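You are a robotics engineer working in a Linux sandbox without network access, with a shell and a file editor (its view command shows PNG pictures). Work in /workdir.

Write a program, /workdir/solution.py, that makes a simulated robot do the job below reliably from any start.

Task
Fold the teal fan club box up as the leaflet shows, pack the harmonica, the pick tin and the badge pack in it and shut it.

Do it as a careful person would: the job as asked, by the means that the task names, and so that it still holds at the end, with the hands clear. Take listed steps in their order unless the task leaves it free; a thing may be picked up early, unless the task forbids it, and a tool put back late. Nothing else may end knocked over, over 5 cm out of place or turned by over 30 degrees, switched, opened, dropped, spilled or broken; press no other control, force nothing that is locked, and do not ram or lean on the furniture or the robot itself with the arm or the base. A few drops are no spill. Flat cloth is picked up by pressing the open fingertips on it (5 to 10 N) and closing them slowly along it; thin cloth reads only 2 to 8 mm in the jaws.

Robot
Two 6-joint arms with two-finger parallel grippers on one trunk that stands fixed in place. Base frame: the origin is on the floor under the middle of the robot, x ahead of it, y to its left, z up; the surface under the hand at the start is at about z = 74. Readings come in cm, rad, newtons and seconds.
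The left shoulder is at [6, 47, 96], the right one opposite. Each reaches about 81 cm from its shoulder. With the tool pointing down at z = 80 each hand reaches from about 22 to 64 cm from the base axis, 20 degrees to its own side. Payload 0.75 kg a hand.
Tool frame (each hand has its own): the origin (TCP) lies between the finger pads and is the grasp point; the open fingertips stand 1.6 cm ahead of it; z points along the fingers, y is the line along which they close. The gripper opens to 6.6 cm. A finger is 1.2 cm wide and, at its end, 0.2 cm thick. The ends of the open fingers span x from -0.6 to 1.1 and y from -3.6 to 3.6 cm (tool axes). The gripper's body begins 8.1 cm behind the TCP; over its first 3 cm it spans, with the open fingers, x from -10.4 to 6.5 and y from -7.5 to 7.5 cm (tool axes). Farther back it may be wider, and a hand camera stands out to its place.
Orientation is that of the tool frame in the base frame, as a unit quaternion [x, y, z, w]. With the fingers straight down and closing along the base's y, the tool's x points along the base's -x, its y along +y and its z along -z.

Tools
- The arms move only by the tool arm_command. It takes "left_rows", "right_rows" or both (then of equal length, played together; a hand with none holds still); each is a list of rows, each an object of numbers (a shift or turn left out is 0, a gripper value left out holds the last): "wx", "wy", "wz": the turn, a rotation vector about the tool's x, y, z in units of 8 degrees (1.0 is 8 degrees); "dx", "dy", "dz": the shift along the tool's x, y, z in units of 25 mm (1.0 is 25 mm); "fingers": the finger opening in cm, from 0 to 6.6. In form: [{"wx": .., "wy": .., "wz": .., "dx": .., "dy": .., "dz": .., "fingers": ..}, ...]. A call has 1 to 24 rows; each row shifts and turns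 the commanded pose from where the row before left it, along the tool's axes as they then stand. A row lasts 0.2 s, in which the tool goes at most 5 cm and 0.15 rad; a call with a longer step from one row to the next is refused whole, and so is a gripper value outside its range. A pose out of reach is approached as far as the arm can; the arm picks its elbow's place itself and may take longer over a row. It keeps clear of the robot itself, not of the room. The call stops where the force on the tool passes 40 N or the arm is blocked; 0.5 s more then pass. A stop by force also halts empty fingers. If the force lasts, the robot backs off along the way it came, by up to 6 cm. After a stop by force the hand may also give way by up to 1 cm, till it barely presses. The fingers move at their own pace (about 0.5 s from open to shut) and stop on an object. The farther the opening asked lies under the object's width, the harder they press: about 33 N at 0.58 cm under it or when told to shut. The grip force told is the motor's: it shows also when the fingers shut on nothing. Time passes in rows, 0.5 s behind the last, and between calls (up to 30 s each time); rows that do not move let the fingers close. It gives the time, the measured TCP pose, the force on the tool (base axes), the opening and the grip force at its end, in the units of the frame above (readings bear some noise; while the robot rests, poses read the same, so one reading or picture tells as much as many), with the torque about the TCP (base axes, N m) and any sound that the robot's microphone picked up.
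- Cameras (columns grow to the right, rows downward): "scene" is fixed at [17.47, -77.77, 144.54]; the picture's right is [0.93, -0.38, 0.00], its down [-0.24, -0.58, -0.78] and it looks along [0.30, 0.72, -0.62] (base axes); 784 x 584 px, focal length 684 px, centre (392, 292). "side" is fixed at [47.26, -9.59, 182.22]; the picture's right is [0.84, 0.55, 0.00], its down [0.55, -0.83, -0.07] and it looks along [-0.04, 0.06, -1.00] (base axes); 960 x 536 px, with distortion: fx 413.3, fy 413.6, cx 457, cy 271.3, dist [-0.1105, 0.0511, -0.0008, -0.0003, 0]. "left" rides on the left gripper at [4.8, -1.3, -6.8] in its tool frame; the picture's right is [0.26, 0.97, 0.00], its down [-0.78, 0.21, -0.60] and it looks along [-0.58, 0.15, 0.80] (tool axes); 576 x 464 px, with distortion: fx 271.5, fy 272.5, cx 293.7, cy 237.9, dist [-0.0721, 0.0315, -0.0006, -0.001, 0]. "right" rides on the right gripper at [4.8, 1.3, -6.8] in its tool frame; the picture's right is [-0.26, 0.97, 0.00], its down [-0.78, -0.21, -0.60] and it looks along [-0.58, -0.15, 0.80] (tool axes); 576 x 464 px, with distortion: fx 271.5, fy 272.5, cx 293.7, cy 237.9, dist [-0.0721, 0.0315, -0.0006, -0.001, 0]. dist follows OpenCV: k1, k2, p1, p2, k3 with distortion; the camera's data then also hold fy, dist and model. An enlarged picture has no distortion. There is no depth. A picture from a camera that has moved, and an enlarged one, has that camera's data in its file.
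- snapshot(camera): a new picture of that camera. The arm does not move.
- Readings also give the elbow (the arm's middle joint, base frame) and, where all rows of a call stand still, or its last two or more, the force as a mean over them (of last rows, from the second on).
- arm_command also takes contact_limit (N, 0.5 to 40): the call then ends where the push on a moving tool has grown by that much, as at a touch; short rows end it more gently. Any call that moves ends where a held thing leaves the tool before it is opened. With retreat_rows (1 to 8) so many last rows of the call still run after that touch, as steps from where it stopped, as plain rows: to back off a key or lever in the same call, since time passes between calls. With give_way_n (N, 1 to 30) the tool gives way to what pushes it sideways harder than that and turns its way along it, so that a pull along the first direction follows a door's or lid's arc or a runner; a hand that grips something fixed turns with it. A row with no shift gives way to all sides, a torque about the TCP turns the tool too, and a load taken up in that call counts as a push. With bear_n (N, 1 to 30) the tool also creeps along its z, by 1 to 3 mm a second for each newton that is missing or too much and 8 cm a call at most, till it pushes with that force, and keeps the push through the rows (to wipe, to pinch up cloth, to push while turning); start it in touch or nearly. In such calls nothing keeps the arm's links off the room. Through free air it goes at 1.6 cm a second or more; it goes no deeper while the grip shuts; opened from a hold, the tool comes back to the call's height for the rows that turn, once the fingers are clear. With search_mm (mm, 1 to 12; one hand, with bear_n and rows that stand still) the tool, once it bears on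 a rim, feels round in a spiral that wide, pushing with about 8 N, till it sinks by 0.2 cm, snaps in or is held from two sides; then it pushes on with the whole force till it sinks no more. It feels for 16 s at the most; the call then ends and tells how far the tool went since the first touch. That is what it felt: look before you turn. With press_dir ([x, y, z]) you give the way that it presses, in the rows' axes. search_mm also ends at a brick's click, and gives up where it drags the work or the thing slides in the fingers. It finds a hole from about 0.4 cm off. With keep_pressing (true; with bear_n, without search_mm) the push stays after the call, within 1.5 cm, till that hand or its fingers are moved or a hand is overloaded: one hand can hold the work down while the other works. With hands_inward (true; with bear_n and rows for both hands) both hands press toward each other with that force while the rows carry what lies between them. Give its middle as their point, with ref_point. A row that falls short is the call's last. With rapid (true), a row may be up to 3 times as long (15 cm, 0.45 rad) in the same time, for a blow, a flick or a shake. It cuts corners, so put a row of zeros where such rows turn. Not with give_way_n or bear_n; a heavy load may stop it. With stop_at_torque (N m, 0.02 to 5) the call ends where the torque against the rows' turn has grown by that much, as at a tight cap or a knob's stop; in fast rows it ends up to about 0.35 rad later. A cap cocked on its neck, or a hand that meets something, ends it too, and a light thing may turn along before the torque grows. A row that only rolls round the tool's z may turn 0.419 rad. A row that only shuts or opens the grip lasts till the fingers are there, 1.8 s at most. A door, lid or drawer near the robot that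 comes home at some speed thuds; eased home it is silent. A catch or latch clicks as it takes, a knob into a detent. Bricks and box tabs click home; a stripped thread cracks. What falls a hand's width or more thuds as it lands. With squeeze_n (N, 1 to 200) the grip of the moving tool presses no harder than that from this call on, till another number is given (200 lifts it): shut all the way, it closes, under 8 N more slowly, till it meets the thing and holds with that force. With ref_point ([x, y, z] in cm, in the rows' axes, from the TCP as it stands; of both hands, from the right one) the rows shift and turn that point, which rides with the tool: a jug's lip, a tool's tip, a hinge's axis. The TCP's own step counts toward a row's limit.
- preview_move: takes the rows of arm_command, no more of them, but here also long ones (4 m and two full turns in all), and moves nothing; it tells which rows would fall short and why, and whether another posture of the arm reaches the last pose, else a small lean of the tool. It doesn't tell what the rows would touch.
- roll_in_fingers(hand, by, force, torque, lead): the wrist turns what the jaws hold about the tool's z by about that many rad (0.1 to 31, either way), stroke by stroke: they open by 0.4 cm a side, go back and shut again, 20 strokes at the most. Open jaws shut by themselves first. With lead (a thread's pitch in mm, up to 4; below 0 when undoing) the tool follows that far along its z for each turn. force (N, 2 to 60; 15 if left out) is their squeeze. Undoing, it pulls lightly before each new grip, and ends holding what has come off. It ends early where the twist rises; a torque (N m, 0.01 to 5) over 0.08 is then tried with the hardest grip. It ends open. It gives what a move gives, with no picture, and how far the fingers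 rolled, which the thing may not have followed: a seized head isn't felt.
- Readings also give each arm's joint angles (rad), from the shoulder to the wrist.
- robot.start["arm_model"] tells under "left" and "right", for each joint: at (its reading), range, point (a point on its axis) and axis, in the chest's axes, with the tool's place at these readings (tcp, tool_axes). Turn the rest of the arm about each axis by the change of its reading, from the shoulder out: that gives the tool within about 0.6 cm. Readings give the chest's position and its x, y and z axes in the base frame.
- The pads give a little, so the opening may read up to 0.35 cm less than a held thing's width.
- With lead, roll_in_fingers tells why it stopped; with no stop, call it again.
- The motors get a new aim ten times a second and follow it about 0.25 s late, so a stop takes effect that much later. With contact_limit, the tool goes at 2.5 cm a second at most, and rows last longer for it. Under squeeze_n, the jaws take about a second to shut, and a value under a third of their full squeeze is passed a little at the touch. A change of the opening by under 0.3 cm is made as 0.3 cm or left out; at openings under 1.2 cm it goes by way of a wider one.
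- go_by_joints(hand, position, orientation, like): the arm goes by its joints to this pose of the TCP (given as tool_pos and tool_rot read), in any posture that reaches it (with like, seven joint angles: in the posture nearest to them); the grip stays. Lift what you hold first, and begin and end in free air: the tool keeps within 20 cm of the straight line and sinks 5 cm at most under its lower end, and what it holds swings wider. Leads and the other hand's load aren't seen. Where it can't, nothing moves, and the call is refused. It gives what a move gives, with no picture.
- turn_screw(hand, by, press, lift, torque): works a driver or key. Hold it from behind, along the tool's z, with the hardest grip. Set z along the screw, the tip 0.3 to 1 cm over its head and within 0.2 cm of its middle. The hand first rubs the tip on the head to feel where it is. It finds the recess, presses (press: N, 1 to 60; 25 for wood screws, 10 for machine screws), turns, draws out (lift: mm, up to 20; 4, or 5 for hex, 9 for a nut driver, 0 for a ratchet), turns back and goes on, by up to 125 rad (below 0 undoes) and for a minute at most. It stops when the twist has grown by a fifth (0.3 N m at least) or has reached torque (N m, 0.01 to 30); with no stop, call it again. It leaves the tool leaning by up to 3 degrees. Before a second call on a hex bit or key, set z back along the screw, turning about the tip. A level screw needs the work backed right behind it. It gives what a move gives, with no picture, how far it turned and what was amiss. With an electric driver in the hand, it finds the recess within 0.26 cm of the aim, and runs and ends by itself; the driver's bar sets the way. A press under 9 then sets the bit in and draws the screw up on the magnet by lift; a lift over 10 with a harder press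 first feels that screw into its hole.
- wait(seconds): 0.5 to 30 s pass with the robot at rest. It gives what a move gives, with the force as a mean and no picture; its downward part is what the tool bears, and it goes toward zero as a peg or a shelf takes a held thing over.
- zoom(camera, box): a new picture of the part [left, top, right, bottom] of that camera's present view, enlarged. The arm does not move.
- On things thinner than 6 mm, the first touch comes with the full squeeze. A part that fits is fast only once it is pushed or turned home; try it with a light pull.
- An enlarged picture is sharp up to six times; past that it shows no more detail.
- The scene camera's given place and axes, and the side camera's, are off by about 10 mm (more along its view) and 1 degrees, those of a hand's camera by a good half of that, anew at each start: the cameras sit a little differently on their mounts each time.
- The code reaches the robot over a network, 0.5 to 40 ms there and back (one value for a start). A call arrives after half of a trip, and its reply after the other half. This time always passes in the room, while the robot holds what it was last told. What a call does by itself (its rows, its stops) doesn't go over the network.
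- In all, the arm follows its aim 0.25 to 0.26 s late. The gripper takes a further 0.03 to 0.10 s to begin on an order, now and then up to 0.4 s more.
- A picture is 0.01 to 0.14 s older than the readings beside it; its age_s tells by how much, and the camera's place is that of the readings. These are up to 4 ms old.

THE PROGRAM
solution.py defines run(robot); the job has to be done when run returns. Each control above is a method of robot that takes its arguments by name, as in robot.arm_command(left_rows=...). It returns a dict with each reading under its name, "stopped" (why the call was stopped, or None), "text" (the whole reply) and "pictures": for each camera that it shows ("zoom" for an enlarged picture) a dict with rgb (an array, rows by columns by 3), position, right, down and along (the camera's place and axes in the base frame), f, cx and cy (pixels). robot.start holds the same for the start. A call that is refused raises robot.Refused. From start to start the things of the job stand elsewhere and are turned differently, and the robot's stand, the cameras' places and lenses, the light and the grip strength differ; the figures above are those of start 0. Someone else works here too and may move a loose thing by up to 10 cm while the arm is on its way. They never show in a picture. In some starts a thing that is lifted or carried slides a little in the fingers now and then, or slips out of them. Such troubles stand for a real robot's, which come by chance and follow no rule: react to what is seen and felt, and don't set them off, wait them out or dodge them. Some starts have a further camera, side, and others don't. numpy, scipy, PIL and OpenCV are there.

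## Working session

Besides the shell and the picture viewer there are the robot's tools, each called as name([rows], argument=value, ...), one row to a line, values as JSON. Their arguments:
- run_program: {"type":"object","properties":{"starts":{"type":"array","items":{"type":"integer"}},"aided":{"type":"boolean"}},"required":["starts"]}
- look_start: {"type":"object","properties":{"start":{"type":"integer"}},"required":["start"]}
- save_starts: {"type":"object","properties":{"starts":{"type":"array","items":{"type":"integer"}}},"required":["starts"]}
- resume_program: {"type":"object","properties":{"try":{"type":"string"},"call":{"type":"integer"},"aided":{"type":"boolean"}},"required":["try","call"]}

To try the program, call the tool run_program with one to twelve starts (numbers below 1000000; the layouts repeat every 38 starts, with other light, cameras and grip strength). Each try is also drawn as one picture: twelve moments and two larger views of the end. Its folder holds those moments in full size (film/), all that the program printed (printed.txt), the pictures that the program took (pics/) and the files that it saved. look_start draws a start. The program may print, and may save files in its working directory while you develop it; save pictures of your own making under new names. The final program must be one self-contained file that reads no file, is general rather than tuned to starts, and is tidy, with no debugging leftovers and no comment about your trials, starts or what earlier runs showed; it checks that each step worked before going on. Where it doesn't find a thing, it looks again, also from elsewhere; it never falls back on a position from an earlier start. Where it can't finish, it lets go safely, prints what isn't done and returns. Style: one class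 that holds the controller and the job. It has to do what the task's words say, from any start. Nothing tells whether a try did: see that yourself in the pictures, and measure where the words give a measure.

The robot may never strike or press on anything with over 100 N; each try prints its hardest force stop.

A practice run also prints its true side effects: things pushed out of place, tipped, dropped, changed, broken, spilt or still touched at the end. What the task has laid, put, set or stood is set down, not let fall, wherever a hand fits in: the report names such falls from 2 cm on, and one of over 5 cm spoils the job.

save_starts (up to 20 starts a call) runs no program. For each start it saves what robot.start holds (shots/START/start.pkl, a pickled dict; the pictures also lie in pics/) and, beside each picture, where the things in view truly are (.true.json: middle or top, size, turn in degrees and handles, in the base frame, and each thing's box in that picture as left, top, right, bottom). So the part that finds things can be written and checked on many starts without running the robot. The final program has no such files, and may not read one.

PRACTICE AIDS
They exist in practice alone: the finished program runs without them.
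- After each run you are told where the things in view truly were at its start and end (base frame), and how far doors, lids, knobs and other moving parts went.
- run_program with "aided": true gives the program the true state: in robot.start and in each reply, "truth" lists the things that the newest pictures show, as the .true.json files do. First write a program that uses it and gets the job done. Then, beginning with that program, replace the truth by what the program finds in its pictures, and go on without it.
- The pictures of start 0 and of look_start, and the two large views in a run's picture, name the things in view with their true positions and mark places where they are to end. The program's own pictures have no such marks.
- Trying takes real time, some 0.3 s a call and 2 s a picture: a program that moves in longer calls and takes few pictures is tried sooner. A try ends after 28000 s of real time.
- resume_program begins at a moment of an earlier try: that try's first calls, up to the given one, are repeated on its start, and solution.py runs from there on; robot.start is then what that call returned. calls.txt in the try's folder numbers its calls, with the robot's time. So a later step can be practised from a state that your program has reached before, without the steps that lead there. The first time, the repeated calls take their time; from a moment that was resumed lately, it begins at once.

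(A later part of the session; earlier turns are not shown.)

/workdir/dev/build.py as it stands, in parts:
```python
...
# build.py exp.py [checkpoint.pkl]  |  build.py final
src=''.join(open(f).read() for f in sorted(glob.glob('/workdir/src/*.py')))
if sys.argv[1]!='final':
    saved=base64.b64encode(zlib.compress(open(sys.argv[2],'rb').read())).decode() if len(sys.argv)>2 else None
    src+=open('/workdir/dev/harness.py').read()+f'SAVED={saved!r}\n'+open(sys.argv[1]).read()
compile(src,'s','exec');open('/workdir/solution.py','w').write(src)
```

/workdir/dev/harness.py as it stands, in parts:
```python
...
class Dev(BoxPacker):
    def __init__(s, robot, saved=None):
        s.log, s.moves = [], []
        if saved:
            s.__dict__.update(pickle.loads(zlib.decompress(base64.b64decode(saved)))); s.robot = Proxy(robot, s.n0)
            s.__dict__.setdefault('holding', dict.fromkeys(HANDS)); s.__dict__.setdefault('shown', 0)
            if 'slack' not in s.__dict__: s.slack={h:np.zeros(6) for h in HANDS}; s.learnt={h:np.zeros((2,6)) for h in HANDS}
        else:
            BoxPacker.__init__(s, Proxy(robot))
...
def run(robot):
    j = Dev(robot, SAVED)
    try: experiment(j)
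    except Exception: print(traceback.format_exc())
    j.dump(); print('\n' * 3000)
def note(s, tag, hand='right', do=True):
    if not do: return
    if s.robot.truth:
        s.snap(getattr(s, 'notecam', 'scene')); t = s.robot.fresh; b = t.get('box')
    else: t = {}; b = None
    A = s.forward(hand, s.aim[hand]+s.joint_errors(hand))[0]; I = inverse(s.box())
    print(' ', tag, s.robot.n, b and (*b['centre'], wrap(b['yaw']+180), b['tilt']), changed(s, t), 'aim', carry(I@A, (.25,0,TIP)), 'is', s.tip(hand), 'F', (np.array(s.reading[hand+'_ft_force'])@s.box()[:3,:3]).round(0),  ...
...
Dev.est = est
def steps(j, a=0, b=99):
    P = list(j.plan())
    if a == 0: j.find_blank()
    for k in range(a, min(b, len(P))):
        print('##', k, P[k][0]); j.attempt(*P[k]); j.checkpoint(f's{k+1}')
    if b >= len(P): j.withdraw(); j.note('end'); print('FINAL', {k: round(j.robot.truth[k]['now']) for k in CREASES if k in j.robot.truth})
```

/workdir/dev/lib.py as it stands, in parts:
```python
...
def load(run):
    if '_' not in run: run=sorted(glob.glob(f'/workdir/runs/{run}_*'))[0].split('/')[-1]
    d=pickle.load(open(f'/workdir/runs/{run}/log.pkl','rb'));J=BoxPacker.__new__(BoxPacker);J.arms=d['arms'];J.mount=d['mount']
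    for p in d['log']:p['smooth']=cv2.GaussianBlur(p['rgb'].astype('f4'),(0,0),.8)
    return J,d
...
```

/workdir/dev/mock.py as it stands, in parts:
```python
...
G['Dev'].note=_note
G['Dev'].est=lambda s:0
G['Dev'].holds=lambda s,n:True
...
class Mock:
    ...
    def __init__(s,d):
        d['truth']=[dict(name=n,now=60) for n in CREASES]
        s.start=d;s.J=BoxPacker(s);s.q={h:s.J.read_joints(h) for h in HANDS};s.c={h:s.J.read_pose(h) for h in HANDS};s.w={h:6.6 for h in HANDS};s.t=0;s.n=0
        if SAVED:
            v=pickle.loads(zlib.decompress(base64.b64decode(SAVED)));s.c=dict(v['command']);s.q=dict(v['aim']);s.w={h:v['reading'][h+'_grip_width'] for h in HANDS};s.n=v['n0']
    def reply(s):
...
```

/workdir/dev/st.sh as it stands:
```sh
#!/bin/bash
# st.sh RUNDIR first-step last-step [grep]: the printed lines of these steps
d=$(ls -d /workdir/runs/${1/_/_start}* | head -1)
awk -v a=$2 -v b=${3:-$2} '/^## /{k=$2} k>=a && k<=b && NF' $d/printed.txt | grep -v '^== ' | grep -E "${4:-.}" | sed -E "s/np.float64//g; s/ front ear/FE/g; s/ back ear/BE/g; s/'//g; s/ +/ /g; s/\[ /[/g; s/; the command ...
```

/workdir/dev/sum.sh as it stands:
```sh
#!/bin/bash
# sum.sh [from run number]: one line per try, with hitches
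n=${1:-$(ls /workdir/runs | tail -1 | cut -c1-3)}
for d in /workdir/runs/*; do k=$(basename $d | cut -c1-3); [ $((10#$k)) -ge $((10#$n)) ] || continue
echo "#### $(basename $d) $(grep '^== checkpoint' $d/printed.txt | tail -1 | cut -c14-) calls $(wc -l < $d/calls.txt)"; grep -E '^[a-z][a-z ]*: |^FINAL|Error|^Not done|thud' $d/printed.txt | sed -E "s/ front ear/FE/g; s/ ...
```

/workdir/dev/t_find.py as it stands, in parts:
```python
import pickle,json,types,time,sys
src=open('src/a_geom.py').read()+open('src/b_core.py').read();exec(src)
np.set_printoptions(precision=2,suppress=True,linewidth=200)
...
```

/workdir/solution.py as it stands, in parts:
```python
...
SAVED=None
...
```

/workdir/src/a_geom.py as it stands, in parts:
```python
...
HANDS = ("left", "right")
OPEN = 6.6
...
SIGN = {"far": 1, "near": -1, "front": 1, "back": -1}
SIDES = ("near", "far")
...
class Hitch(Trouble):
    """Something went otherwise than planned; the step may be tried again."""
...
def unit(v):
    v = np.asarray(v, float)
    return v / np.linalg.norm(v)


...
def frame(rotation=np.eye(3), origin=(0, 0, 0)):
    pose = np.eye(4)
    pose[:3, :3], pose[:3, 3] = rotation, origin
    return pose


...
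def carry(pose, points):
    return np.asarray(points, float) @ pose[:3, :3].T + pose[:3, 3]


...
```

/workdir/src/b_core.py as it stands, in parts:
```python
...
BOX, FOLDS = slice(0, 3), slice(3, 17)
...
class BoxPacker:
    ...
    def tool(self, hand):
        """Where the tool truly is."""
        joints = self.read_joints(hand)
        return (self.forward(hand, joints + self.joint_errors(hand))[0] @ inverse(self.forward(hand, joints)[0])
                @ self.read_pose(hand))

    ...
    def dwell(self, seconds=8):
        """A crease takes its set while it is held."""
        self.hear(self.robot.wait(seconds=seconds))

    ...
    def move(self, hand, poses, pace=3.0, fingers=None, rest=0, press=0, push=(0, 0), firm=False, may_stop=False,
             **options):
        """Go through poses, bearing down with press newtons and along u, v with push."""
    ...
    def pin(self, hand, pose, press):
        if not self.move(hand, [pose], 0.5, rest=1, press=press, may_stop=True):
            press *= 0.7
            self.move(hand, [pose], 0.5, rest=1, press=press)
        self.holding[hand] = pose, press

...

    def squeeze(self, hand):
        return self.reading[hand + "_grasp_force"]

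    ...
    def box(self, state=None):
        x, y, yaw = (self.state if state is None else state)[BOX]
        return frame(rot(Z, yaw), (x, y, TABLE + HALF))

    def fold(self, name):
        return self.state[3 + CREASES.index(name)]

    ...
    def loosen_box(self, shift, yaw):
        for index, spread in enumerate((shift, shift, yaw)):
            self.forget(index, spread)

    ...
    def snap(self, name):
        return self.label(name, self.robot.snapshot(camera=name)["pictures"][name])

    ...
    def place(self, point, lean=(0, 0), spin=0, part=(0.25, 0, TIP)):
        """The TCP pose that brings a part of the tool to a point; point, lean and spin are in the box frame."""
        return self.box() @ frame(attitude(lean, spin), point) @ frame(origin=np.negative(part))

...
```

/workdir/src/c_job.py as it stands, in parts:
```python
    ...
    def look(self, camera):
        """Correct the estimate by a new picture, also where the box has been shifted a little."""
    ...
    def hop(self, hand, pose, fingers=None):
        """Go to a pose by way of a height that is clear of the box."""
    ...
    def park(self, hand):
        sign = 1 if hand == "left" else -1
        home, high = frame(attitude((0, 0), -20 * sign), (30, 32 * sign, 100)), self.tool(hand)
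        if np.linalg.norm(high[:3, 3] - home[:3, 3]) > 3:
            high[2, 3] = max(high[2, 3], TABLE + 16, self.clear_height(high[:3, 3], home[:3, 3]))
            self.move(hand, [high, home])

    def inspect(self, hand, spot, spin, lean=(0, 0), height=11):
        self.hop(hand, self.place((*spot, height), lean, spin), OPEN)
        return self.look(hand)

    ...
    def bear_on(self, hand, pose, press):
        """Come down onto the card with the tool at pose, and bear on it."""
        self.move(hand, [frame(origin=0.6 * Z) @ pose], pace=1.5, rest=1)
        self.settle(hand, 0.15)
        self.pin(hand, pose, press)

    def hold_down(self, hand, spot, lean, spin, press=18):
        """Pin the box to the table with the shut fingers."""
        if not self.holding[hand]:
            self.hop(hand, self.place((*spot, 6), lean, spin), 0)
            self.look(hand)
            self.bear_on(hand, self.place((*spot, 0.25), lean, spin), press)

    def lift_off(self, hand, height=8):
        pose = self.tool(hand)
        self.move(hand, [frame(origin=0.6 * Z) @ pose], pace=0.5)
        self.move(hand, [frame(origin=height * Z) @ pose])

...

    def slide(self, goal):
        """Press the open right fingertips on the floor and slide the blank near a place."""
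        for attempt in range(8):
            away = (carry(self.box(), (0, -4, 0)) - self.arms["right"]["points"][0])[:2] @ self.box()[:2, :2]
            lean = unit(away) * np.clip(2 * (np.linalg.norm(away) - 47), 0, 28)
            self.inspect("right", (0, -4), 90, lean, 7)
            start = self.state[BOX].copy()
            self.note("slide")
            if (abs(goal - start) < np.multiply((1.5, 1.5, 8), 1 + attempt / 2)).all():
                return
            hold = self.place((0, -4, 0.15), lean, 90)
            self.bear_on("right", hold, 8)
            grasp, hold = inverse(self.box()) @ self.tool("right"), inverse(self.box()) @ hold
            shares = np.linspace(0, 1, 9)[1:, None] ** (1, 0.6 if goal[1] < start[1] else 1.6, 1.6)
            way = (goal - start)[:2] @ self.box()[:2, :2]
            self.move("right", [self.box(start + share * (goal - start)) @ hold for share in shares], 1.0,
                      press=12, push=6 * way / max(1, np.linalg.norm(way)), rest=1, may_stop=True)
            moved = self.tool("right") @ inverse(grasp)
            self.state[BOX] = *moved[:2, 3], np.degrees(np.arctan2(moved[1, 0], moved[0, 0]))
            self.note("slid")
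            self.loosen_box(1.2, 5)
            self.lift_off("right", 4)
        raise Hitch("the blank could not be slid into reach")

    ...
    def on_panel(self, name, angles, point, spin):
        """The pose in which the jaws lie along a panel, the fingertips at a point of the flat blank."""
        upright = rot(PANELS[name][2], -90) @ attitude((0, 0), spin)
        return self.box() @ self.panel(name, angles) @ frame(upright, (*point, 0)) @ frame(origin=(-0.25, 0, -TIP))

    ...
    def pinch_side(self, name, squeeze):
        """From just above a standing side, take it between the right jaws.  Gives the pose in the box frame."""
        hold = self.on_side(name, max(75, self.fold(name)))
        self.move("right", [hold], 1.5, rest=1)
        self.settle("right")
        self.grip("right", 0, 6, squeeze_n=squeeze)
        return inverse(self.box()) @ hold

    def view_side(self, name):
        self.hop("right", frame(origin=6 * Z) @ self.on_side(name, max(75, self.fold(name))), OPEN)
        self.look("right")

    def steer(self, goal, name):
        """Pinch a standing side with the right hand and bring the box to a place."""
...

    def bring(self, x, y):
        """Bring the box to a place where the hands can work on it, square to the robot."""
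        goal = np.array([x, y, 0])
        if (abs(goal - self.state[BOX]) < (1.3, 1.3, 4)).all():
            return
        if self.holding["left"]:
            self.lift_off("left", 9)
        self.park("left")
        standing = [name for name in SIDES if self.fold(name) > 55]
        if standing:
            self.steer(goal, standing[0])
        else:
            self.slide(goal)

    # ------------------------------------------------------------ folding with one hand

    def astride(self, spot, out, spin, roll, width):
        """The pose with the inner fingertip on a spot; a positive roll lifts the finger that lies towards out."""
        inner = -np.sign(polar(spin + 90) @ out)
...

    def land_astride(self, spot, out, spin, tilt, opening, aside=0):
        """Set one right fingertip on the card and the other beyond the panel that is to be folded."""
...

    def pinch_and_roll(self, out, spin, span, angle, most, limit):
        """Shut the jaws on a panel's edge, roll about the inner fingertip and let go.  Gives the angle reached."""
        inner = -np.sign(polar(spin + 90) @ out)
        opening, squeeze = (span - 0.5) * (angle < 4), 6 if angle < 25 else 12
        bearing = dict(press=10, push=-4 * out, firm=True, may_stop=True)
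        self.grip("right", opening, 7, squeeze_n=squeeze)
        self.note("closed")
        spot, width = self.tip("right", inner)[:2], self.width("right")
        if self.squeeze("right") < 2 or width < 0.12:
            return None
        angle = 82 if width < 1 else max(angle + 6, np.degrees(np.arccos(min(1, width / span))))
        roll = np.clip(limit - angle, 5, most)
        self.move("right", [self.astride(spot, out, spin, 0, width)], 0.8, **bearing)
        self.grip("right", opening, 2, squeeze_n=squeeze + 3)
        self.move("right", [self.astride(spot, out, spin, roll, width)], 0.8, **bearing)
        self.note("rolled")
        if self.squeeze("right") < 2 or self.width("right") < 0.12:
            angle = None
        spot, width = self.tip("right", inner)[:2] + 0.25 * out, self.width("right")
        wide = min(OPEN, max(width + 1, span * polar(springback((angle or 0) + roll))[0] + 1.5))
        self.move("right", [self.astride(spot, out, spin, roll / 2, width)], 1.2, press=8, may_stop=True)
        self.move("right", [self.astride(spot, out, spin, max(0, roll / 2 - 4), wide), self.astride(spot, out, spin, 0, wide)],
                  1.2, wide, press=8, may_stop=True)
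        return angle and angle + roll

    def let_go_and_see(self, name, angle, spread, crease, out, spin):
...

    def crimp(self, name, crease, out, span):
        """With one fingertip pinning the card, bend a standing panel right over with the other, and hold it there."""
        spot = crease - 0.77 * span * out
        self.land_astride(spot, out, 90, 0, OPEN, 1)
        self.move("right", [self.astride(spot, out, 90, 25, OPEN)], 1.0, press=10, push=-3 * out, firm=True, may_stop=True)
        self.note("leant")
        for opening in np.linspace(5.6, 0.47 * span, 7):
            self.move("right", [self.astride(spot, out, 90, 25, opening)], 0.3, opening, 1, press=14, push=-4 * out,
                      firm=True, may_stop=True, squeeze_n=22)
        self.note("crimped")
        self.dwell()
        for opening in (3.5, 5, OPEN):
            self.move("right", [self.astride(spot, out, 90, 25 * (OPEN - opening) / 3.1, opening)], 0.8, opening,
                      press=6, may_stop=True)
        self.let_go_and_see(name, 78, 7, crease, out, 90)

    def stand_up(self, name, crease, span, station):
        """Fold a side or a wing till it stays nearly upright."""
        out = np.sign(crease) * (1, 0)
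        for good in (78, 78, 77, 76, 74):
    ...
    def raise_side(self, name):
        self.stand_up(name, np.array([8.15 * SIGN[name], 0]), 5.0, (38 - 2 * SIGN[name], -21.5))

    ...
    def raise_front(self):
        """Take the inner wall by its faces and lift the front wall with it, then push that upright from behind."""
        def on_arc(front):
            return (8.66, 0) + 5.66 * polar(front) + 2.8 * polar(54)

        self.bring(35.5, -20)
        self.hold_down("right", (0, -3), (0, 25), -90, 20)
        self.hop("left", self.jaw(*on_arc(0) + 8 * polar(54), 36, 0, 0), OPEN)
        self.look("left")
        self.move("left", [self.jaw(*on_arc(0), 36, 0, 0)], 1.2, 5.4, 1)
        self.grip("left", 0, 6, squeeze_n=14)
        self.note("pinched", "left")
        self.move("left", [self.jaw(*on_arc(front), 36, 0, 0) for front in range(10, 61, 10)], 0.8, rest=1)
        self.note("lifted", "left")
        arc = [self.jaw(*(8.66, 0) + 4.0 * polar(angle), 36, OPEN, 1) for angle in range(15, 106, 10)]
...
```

```bash
cd /workdir; cat > dev/ed.py <<'E'
def sub(path, old, new):
    s=open('/workdir/src/'+path).read()
    assert s.count(old)==1, (s.count(old), old)
    open('/workdir/src/'+path,'w').write(s.replace(old,new))
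def method(path, name, new):
    """replace a whole method (or delete it, with new='')"""
    import re
    s=open('/workdir/src/'+path).read()
    m=re.search(r'^    def '+name+r'\(.*?(?=^    def |^    # ----|\Z)', s, re.S|re.M)
    assert m, name
    open('/workdir/src/'+path,'w').write(s[:m.start()]+(new.strip('\n')+'\n\n' if new else '')+s[m.end():])
J='c_job.py';C='b_core.py';G='a_geom.py'
E
python3 - <<'E'
exec(open('/workdir/dev/ed.py').read())
method(J,'hold_down','''
    def hold_down(self, hand, spot, lean, spin):
        """Pin the box to the table with the shut fingers, as hard as the force limit safely allows."""
        if not self.holding[hand]:
            self.hop(hand, self.place((*spot, 6), lean, spin), 0)
            self.look(hand)
            self.bear_on(hand, self.place((*spot, 0.25), lean, spin), 10)
            pose, press = self.holding[hand]
            self.pin(hand, pose, press + np.clip(27 - self.load(hand), -5, 12))
''')
sub(J,'self.hold_down("right", (0, -3), (0, 25), -90, 20)','self.hold_down("right", (0, -3), (0, 25), -90)')
sub(C,'''    def squeeze(self, hand):''','''    def load(self, hand):
        """The downward push that the motors tell, their friction included."""
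        return self.reading[hand + "_ft_force"][2]

    def squeeze(self, hand):''')
method(J,'slide','''
    def slide(self, goal):
        """Press the open right fingertips on the floor and slide the blank near a place."""
        for attempt in range(6):
            away = (carry(self.box(), (0, -4, 0)) - self.arms["right"]["points"][0])[:2] @ self.box()[:2, :2]
            lean = unit(away) * np.clip(2 * (np.linalg.norm(away) - 47), 0, 28)
            self.inspect("right", (0, -4), 90, lean, 7)
            start, way = self.state[BOX].copy(), goal - self.state[:2]
            self.note("slide")
            if np.linalg.norm(way) < 2 + attempt / 2:
                return
            hold = self.place((0, -4, 0.15), lean, 90)
            self.bear_on("right", hold, 8)
            landed = self.tool("right")[:2, 3]
            shares = np.linspace(0, 1, 9)[1:, None] ** (1, 0.6 if way[1] < 0 else 1.6)
            self.move("right", [frame(origin=(*share * way, 0)) @ hold for share in shares], 1.0,
                      press=8, push=6 * unit(way) @ self.box()[:2, :2], rest=1, may_stop=True)
            self.state[:2] = start[:2] + self.tool("right")[:2, 3] - landed
            self.note("slid")
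            self.loosen_box(1.2, 5)
            self.lift_off("right", 4)
        raise Hitch("the blank could not be slid into reach")
''')
method(J,'on_side','''
    def on_side(self, name, angle=87):
        return self.on_panel(name, {name: angle}, (SIGN[name] * 10.5, -0.5), 90)
''')
sub(J,'hold = self.on_side(name, max(75, self.fold(name)))','hold = self.on_side(name)')
sub(J,'frame(origin=6 * Z) @ self.on_side(name, max(75, self.fold(name)))','frame(origin=6 * Z) @ self.on_side(name)')
method(J,'bring','''
    def bring(self, x, y):
        """Bring the box to a place where the hands can work on it; once a side stands, square to the robot."""
        if (abs((x, y, 0) - self.state[BOX]) < (1.3, 1.3, 4)).all():
            return
        for hand in HANDS:
            if self.holding[hand]:
                self.lift_off(hand, 9)
        self.park("left")
        standing = [name for name in SIDES if self.fold(name) > 55]
        if standing:
            self.steer(np.array([x, y, 0]), standing[0])
        else:
            self.slide(np.array([x, y]))
''')
sub(J,'''        self.stand_up(name, np.array([8.15 * SIGN[name], 0]), 5.0, (38 - 2 * SIGN[name], -21.5))''',
'''        x = 40 if name == "near" else 36 + 0.12 * max(0, -self.state[2])
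        self.stand_up(name, np.array([8.15 * SIGN[name], 0]), 5.0, (x, -21.5))''')
sub(J,'''    def pinch_and_roll(''','''    def bear_astride(self, spot, out, spin, roll, width, pace, fingers=None, **options):
        """Move astride while the inner fingertip pins the card, and keep the push well under the force limit."""
        arrived = self.move("right", [self.astride(spot, out, spin, roll, width)], pace, fingers, 1,
                            press=10, push=-4 * out, firm=True, may_stop=True, **options)
        self.ground += np.clip((self.load("right") - 21) / 45, -0.15, 0.25) if arrived else 0.2

    def pinch_and_roll(''')
sub(J,'''        bearing = dict(press=10, push=-4 * out, firm=True, may_stop=True)
''','')
sub(J,'self.move("right", [self.astride(spot, out, spin, 0, width)], 0.8, **bearing)','self.bear_astride(spot, out, spin, 0, width, 0.8)')
sub(J,'self.move("right", [self.astride(spot, out, spin, roll, width)], 0.8, **bearing)','self.bear_astride(spot, out, spin, roll, width, 0.8)')
method(J,'crimp','''
    def crimp(self, name, crease, out, span):
        """With one fingertip pinning the card, bend a standing panel right over with the other, and hold it there."""
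        spot, aside = crease - 0.88 * span * out, 0.25 * span
        self.land_astride(spot, out, 90, 0, OPEN, aside)
        for roll in (12, 30):
            self.bear_astride(spot, out, 90, roll, OPEN, 1.0)
        self.note("leant")
        for opening in np.arange(5.9, 0.3 * span, -0.5):
            self.bear_astride(spot, out, 90, 30, opening, 0.3, opening, squeeze_n=12)
            self.note("crimp", "right", opening < 3.5)
            if self.squeeze("right") > 5 and opening < 0.75 * span:
                break
        self.dwell()
        self.ground += 0.3
        for opening in (4.5, OPEN):
            self.move("right", [self.astride(spot, out, 90, 12 * (OPEN - opening), opening)], 0.8, opening, may_stop=True)
        self.let_go_and_see(name, 78, 7, crease, out, 90)
''')
h=open('/workdir/dev/harness.py').read()
h=h.replace("""    if not do: return
    if s.robot.truth:
        s.snap(getattr(s, 'notecam', 'scene')); t = s.robot.fresh; b = t.get('box')""","""    fresh = s.log and s.log[-1]['call'] == s.robot.n
    if not do or not (fresh or getattr(s, 'step', 0) in VERBOSE or tag in ('hitch', 'end', 'locked', 'seated', 'shut')): return
    if s.robot.truth:
        if not fresh: s.snap(getattr(s, 'notecam', 'scene'))
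        t = s.robot.fresh; b = t.get('box')""")
h=h.replace("print('##', k, P[k][0]);","print('##', k, P[k][0]); j.step = k;")
h=h.replace("def steps(j, a=0, b=99):\n","VERBOSE = ()\ndef steps(j, a=None, b=99):\n    if a is None: a = getattr(j, 'step', -1) + 1\n")
h=h.replace("""            s.__dict__.update(pickle.loads(zlib.decompress(base64.b64decode(saved)))); s.robot""","""            s.__dict__.update(min(pickle.loads(zlib.decompress(base64.b64decode(saved))), key=lambda d: abs(d['reading']['time']-robot.start['time'])+np.abs(np.subtract(d['reading']['right_tool_pos'], robot.start['right_tool_pos'])).sum()*(not globals().get('MOCK')))); s.robot""")
open('/workdir/dev/harness.py','w').write(h)
open('/workdir/dev/build.py','w').write('''import sys,glob,base64,zlib,pickle,re
# build.py exp.py [RUN_START:step ...]  |  build.py final
src=''.join(open(f).read() for f in sorted(glob.glob('/workdir/src/*.py'))).rstrip()+'\\n'
if sys.argv[1]!='final':
    cks=[]
    for a in sys.argv[2:]:
        r,k=a.split(':');r=r.replace('_','_start');d=pickle.load(open(f'/workdir/runs/{r}/ck_{"s"*k.isdigit()}{k}.pkl','rb'))
        d.setdefault('step',int(k)-1 if k.isdigit() else 7);cks.append(d);print(r,'call',d['n0'])
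    saved=base64.b64encode(zlib.compress(pickle.dumps(cks))).decode() if cks else None
    src+=open('/workdir/dev/harness.py').read()+f'SAVED={saved!r}\\n'+open(sys.argv[1]).read()
else:
    src=re.sub(r'^ *self\\.(note|est|checkpoint)\\(.*\\n','',src,flags=re.M)+'\\n\\ndef run(robot):\\n    BoxPacker(robot).run()\\n'
compile(src,'s','exec');open('/workdir/solution.py','w').write(src)
''')
m=open('/workdir/dev/mock.py').read()
m=m.replace("v=pickle.loads(zlib.decompress(base64.b64decode(SAVED)));","v=min(pickle.loads(zlib.decompress(base64.b64decode(SAVED))),key=lambda d:d['reading']['time']);")
m=m.replace("G['Dev'].est=","G['Dev'].load=lambda s,h:21\nG['Dev'].est=")
open('/workdir/dev/mock.py','w').write(m)
E
printf 'VERBOSE=range(8,99)\ndef experiment(j): steps(j)\n' > dev/full.py; python3 dev/build.py dev/full.py && for s in 7 8; do python3 dev/mock.py $s | cut -c1-150 | grep -v -E 'after (harm|pick|badge|gripped|roll|pushed|ear)|^##'; done;  python3 dev/build.py dev/full.py 061_0:8 061_3:8
```

```text
MOCK call 268 after steered hands/stand/table/card/items [ 4.95  2.19  2.18  0.01 14.35]
MOCK call 366 after pinched hands/stand/table/card/items [ 2.15  3.32  6.23  2.24 22.1 ]
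FINAL {'front': 60, 'top': 60, 'inner': 60, 'back': 60, 'lid': 60, 'flap': 60, 'near': 60, 'near front ear': 60, 'near back ear': 60, 'near wing': 60,
ok 663 912
MOCK call 268 after steered hands/stand/table/card/items [ 4.95  2.19  2.18  0.01 14.35]
MOCK call 366 after pinched hands/stand/table/card/items [ 2.15  3.32  6.23  2.24 22.1 ]
FINAL {'front': 60, 'top': 60, 'inner': 60, 'back': 60, 'lid': 60, 'flap': 60, 'near': 60, 'near front ear': 60, 'near back ear': 60, 'near wing': 60,
ok 663 914
061_start0 call 522
061_start3 call 571
```

resume_program(try="061_start0", call=522, aided=true)

```text
start 0: the program ran to its end; ended at 1542 s after 550 calls; force stops 8, the hardest at 48 N; side effects: w picking is still touched; picture: runs/062_start0/film.png
truly, at the start (base frame, cm): teal fan club box middle [45.3, -9.6, 74.2], turned -168.0 degrees; harmonica middle [32.6, 18.8, 75.8], turned -66.0 degrees; teal fan club box inside top [45.4, -9.8, 74.3], turned -168.0 degrees; pick tin middle [39.9, 22.1, 75.8], turned -66.0 degrees; badge pack middle [48.6, 26.0, 75.9], turned -66.0 degrees; teal fan club box right side middle [34.9, -11.8, 74.2], turned to -0.0 degrees (shut 90.0, open 0.0); teal fan club box right front ear middle [32.6, -0.8, 74.2], turned to -0.0 degrees (shut 90.0, open 0.0); teal fan club box front wall middle [43.1, 1.3, 74.2], turned to -0.0 degrees (shut 90.0, open 0.0); teal fan club box right back ear middle [37.2, -22.7, 74.2], turned to -0.0 degrees (shut 90.0, open 0.0); teal fan club box wall top middle [42.5, 4.1, 74.2], turned to -0.0 degrees (shut 90.0, open 0.0); teal fan club box inner wall middle [41.9, 6.8, 74.2], turned to 0.0 degrees (shut 90.0, open 0.0); teal fan club box back wall middle [47.6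, -20.6, 74.2], turned to -0.1 degrees (shut 90.0, open 0.0); teal fan club box left side middle [55.8, -7.4, 74.2], turned to -0.0 degrees (shut 90.0, open 0.0); teal fan club box left front ear middle [53.5, 3.6, 74.2], turned to -0.0 degrees (shut 90.0, open 0.0); picking board middle [41.3, 22.7, 74.4], turned -66.0 degrees; teal fan club box right lid wing middle [40.4, -33.3, 74.1], turned to 0.0 degrees (shut 90.0, open 0.0)
truly, at the end (base frame, cm): teal fan club box middle [35.1, -10.2, 74.1], turned 179.0 degrees; harmonica middle [35.7, 20.4, 75.8], turned -63.0 degrees; teal fan club box inside top [35.1, -10.3, 74.3], turned 179.0 degrees; pick tin middle [41.4, 21.8, 75.8], turned -64.0 degrees; badge pack middle [48.7, 26.0, 75.9], turned -65.0 degrees; picking board middle [41.4, 22.7, 74.4], turned -65.0 degrees; teal fan club box lid flap middle [34.7, -35.8, 88.6], turned to 61.8 degrees (shut 90.0, open 0.0); teal fan club box right lid wing middle [27.2, -28.6, 83.3], turned to 93.6 degrees (shut 90.0, open 0.0); teal fan club box lid middle [34.8, -29.6, 81.6], turned to 7.3 degrees (shut 90.0, open 0.0); teal fan club box front wall middle [35.2, -1.5, 76.7], turned to 89.4 degrees (shut 90.0, open 0.0); teal fan club box left lid wing middle [42.3, -28.8, 83.3], turned to 95.4 degrees (shut 90.0, open 0.0); teal fan club box wall top middle [35.2, -1.8, 79.2], turned to 89.8 degrees (shut 90.0, open 0.0); teal fan club box inner wall middle [35.2, -2.2, 76.7], turned to 89.4 degrees (shut 90.0, open 0.0); teal fan club box right front ear middle [29.9, -1.7, 76.7], turned to 89.6 degrees (shut 90.0, open 0.0); teal fan club box right back ear middle [29.6, -18.6, 76.7], turned to 85.1 degrees (shut 90.0, open 0.0); teal fan club box back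 wall middle [34.9, -21.0, 75.4], turned to 30.0 degrees (shut 90.0, open 0.0)
truly, parts that move: teal fan club box right side turns from 90 (shut) to 0 (open) degrees: -0 at the start, -0 to 134.9 on the way, 89.2 at the end; teal fan club box right front ear turns from 90 (shut) to 0 (open) degrees: -0 at the start, -1.2 to 142.8 on the way, 89.6 at the end; teal fan club box front wall turns from 90 (shut) to 0 (open) degrees: -0 at the start, -0.6 to 99 on the way, 89.4 at the end; teal fan club box right back ear turns from 90 (shut) to 0 (open) degrees: -0 at the start, -1.2 to 144.1 on the way, 85.1 at the end; teal fan club box wall top turns from 90 (shut) to 0 (open) degrees: -0 at the start, -2.2 to 92.2 on the way, 89.8 at the end; teal fan club box inner wall turns from 90 (shut) to 0 (open) degrees: 0 at the start, -0.7 to 124.1 on the way, 89.4 at the end; teal fan club box back wall turns from 90 (shut) to 0 (open) degrees: -0.1 at the start, -2.3 to 76.3 on the way, 30 at the end; teal fan club box left side turns from 90 (shut) to 0 (open) degrees: -0 at the start, -0 to 134.2 on the way, 89.2 at the end
```

```bash
cd /workdir; dev/sum.sh; dev/st.sh 062_0 8 9
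```

```text
#### 062_start0  s14 call 973 t 1411.1 calls 1072
pack the harmonica: the fingers did not get down beside the harmonica
pack the harmonica: the box is not as expected
pack the harmonica: the left hand was stopped
pack the harmonica: the harmonica was not gripped
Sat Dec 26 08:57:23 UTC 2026
## 8 lock the front wall
 steered 537 (35.5,-10.2,-1,0) {near: 86.3} aim [-8.84 9.54 2.35] is [-8.59 9.56 2.44] F [3 -0 12.] w 0.19 31.3
 straight 553 (36,-9.8,0,0) {near: 80.1} aim [-7.89 -0.45 9.29] is [-8.28 -0.28 9.42] F [0 1 -3.] w 3.0 0.0
 straight 565 (35.7,-9.8,1,0) {far: 79.7} aim [7.72 -0.52 9.55] is [7.51 -0.52 9.63] F [-1 1 -3.] w 3.0 0.1
 est [35.6 -9.5 1.4]
 roll (87,5,46) 581 (35.8,-9.7,1,0) {front: 90.7,top: 6.1,inner: 36.6,nearFE: 91,farFE: 91.1} aim [-3.9 8.08 6.59] is [-3.7 8.13 6.64] F [-3 7 3.] w 5.24 0.0
 roll (90,11,100) 585 (35.8,-9.7,1,0) {front: 92.7,top: 14.2,inner: 77.7,nearFE: 103.4,farFE: 103.2} aim [-3.9 7.03 2.9 ] is [-3.58 6.52 3.86] F [-5 9 14.] w 5.32 1.1
 roll (90,35,120) 589 (35.8,-9.7,1,0) {front: 91.1,top: 0.2,inner: 107.2,near: 83,nearFE: 97.1,far: 82.8,farFE: 96.9} aim [-3.9 7.85 1.74] is [-3.57 6.81 4.04] F [-7 15 2
 pinched 594 (35.8,-9.7,1,0) {top: 50.9,inner: 121.4,near: 87.5,nearFE: 89.9,far: 87.5,farFE: 89.9} aim [-3.9 8.35 1.5 ] is [-3.61 8.12 1.99] F [4 -9 -4.] w 1.25 3.7
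 press 3 607 (35.8,-9.7,74.3,1,1) aim [5.8 8.15 5.05] is [5.67 8.25 5.61] F [-6 -7 9.] w 0.0 18.0
 press 12 609 (35.9,-9.8,74.6,2,3) {top: 55.5,inner: 119.7,back: -1.7} aim [5.8 8.15 5.05] is [5.69 8.4 5.57] F [-7 -7 19.] w 0.0 18.2
 press 19 611 (36,-9.8,74.5,2,2) {top: 69.8,inner: 107.7} aim [5.8 8.15 5.05] is [5.75 8.32 5.43] F [-9 -8 26.] w 0.0 18.5
 press 3 623 (35.9,-9.8,74.3,2,1) {top: 65.2,inner: 114.6} aim [5.8 8.15 5.05] is [5.63 7.99 5.43] F [2 -1 10.] w 0.0 18.0
 press 12 625 (35.9,-9.8,74.4,2,1) aim [5.8 8.15 5.05] is [5.66 8.06 5.41] F [3 0 23.] w 0.0 18.0
 press 19 627 (35.9,-9.8,74.4,2,1) {top: 68.4,inner: 111.6} aim [5.8 8.15 5.05] is [5.67 8.05 5.39] F [-7 -6 27.] w 0.0 18.6
 press 3 639 (35.8,-9.9,74.3,1,1) aim [5.8 7.9 5.05] is [5.96 8.05 5.55] F [-2 -2 9.] w 0.0 19.7
 press 12 641 (35.9,-10,74.4,1,1) aim [5.8 7.9 5.05] is [5.98 8.15 5.55] F [-9 -7 21.] w 0.0 19.2
 press 19 643 (35.9,-9.9,74.4,1,1) aim [5.8 7.9 5.05] is [5.99 8.17 5.53] F [3 0 28.] w 0.0 19.4
 press 3 653 (35.8,-9.9,74.3,1,1) aim [5.8 8.4 5.05] is [5.82 8.42 5.75] F [-0 -1 11.] w 0.0 23.3
 press 12 655 (35.8,-9.9,74.4,1,1) aim [5.8 8.4 5.05] is [5.85 8.46 5.72] F [1 -0 21.] w 0.0 22.8
 NOTE call 656 heard: click,click
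 press 19 657 (35.8,-9.9,74.3,1,1) {top: 81,inner: 99.5} aim [5.8 8.4 5.05] is [5.85 8.38 5.61] F [-6 -3 28.] w 0.0 23.1
 locked 664 (35.8,-10,1,0) {top: 79.5,back: -0.1} aim [-6.79 -22.23 24.25] is [-7.09 -22.36 24.29] F [4 2 -1.] w 0.0 23.1
## 9 press the front wall home
 press 3 674 (35.8,-9.9,1,0) {front: 89.5} aim [-0 8.05 5.05] is [-0.01 8.1 5.37] F [-0 -0 9.] w 0.0 11.5
 press 14 676 (35.8,-9.9,74.3,1,1) aim [-0 8.05 5.05] is [0.01 8.18 5.36] F [1 0 21.] w 0.0 12.0
 press 22 678 (35.8,-9.9,1,1) {top: 84.1,inner: 96.4} aim [-0 8.05 5.05] is [0.02 8.1 5.32] F [-1 -2 26.] w 0.0 11.6
 seated 682 (35.8,-9.9,1,0) {top: 90.8,inner: 88.4,near: 89.5,far: 89.5} aim [0.01 8.1 13.21] is [0.15 8.12 13.52] F [1 1 -4.] w 0.0 11.9
```

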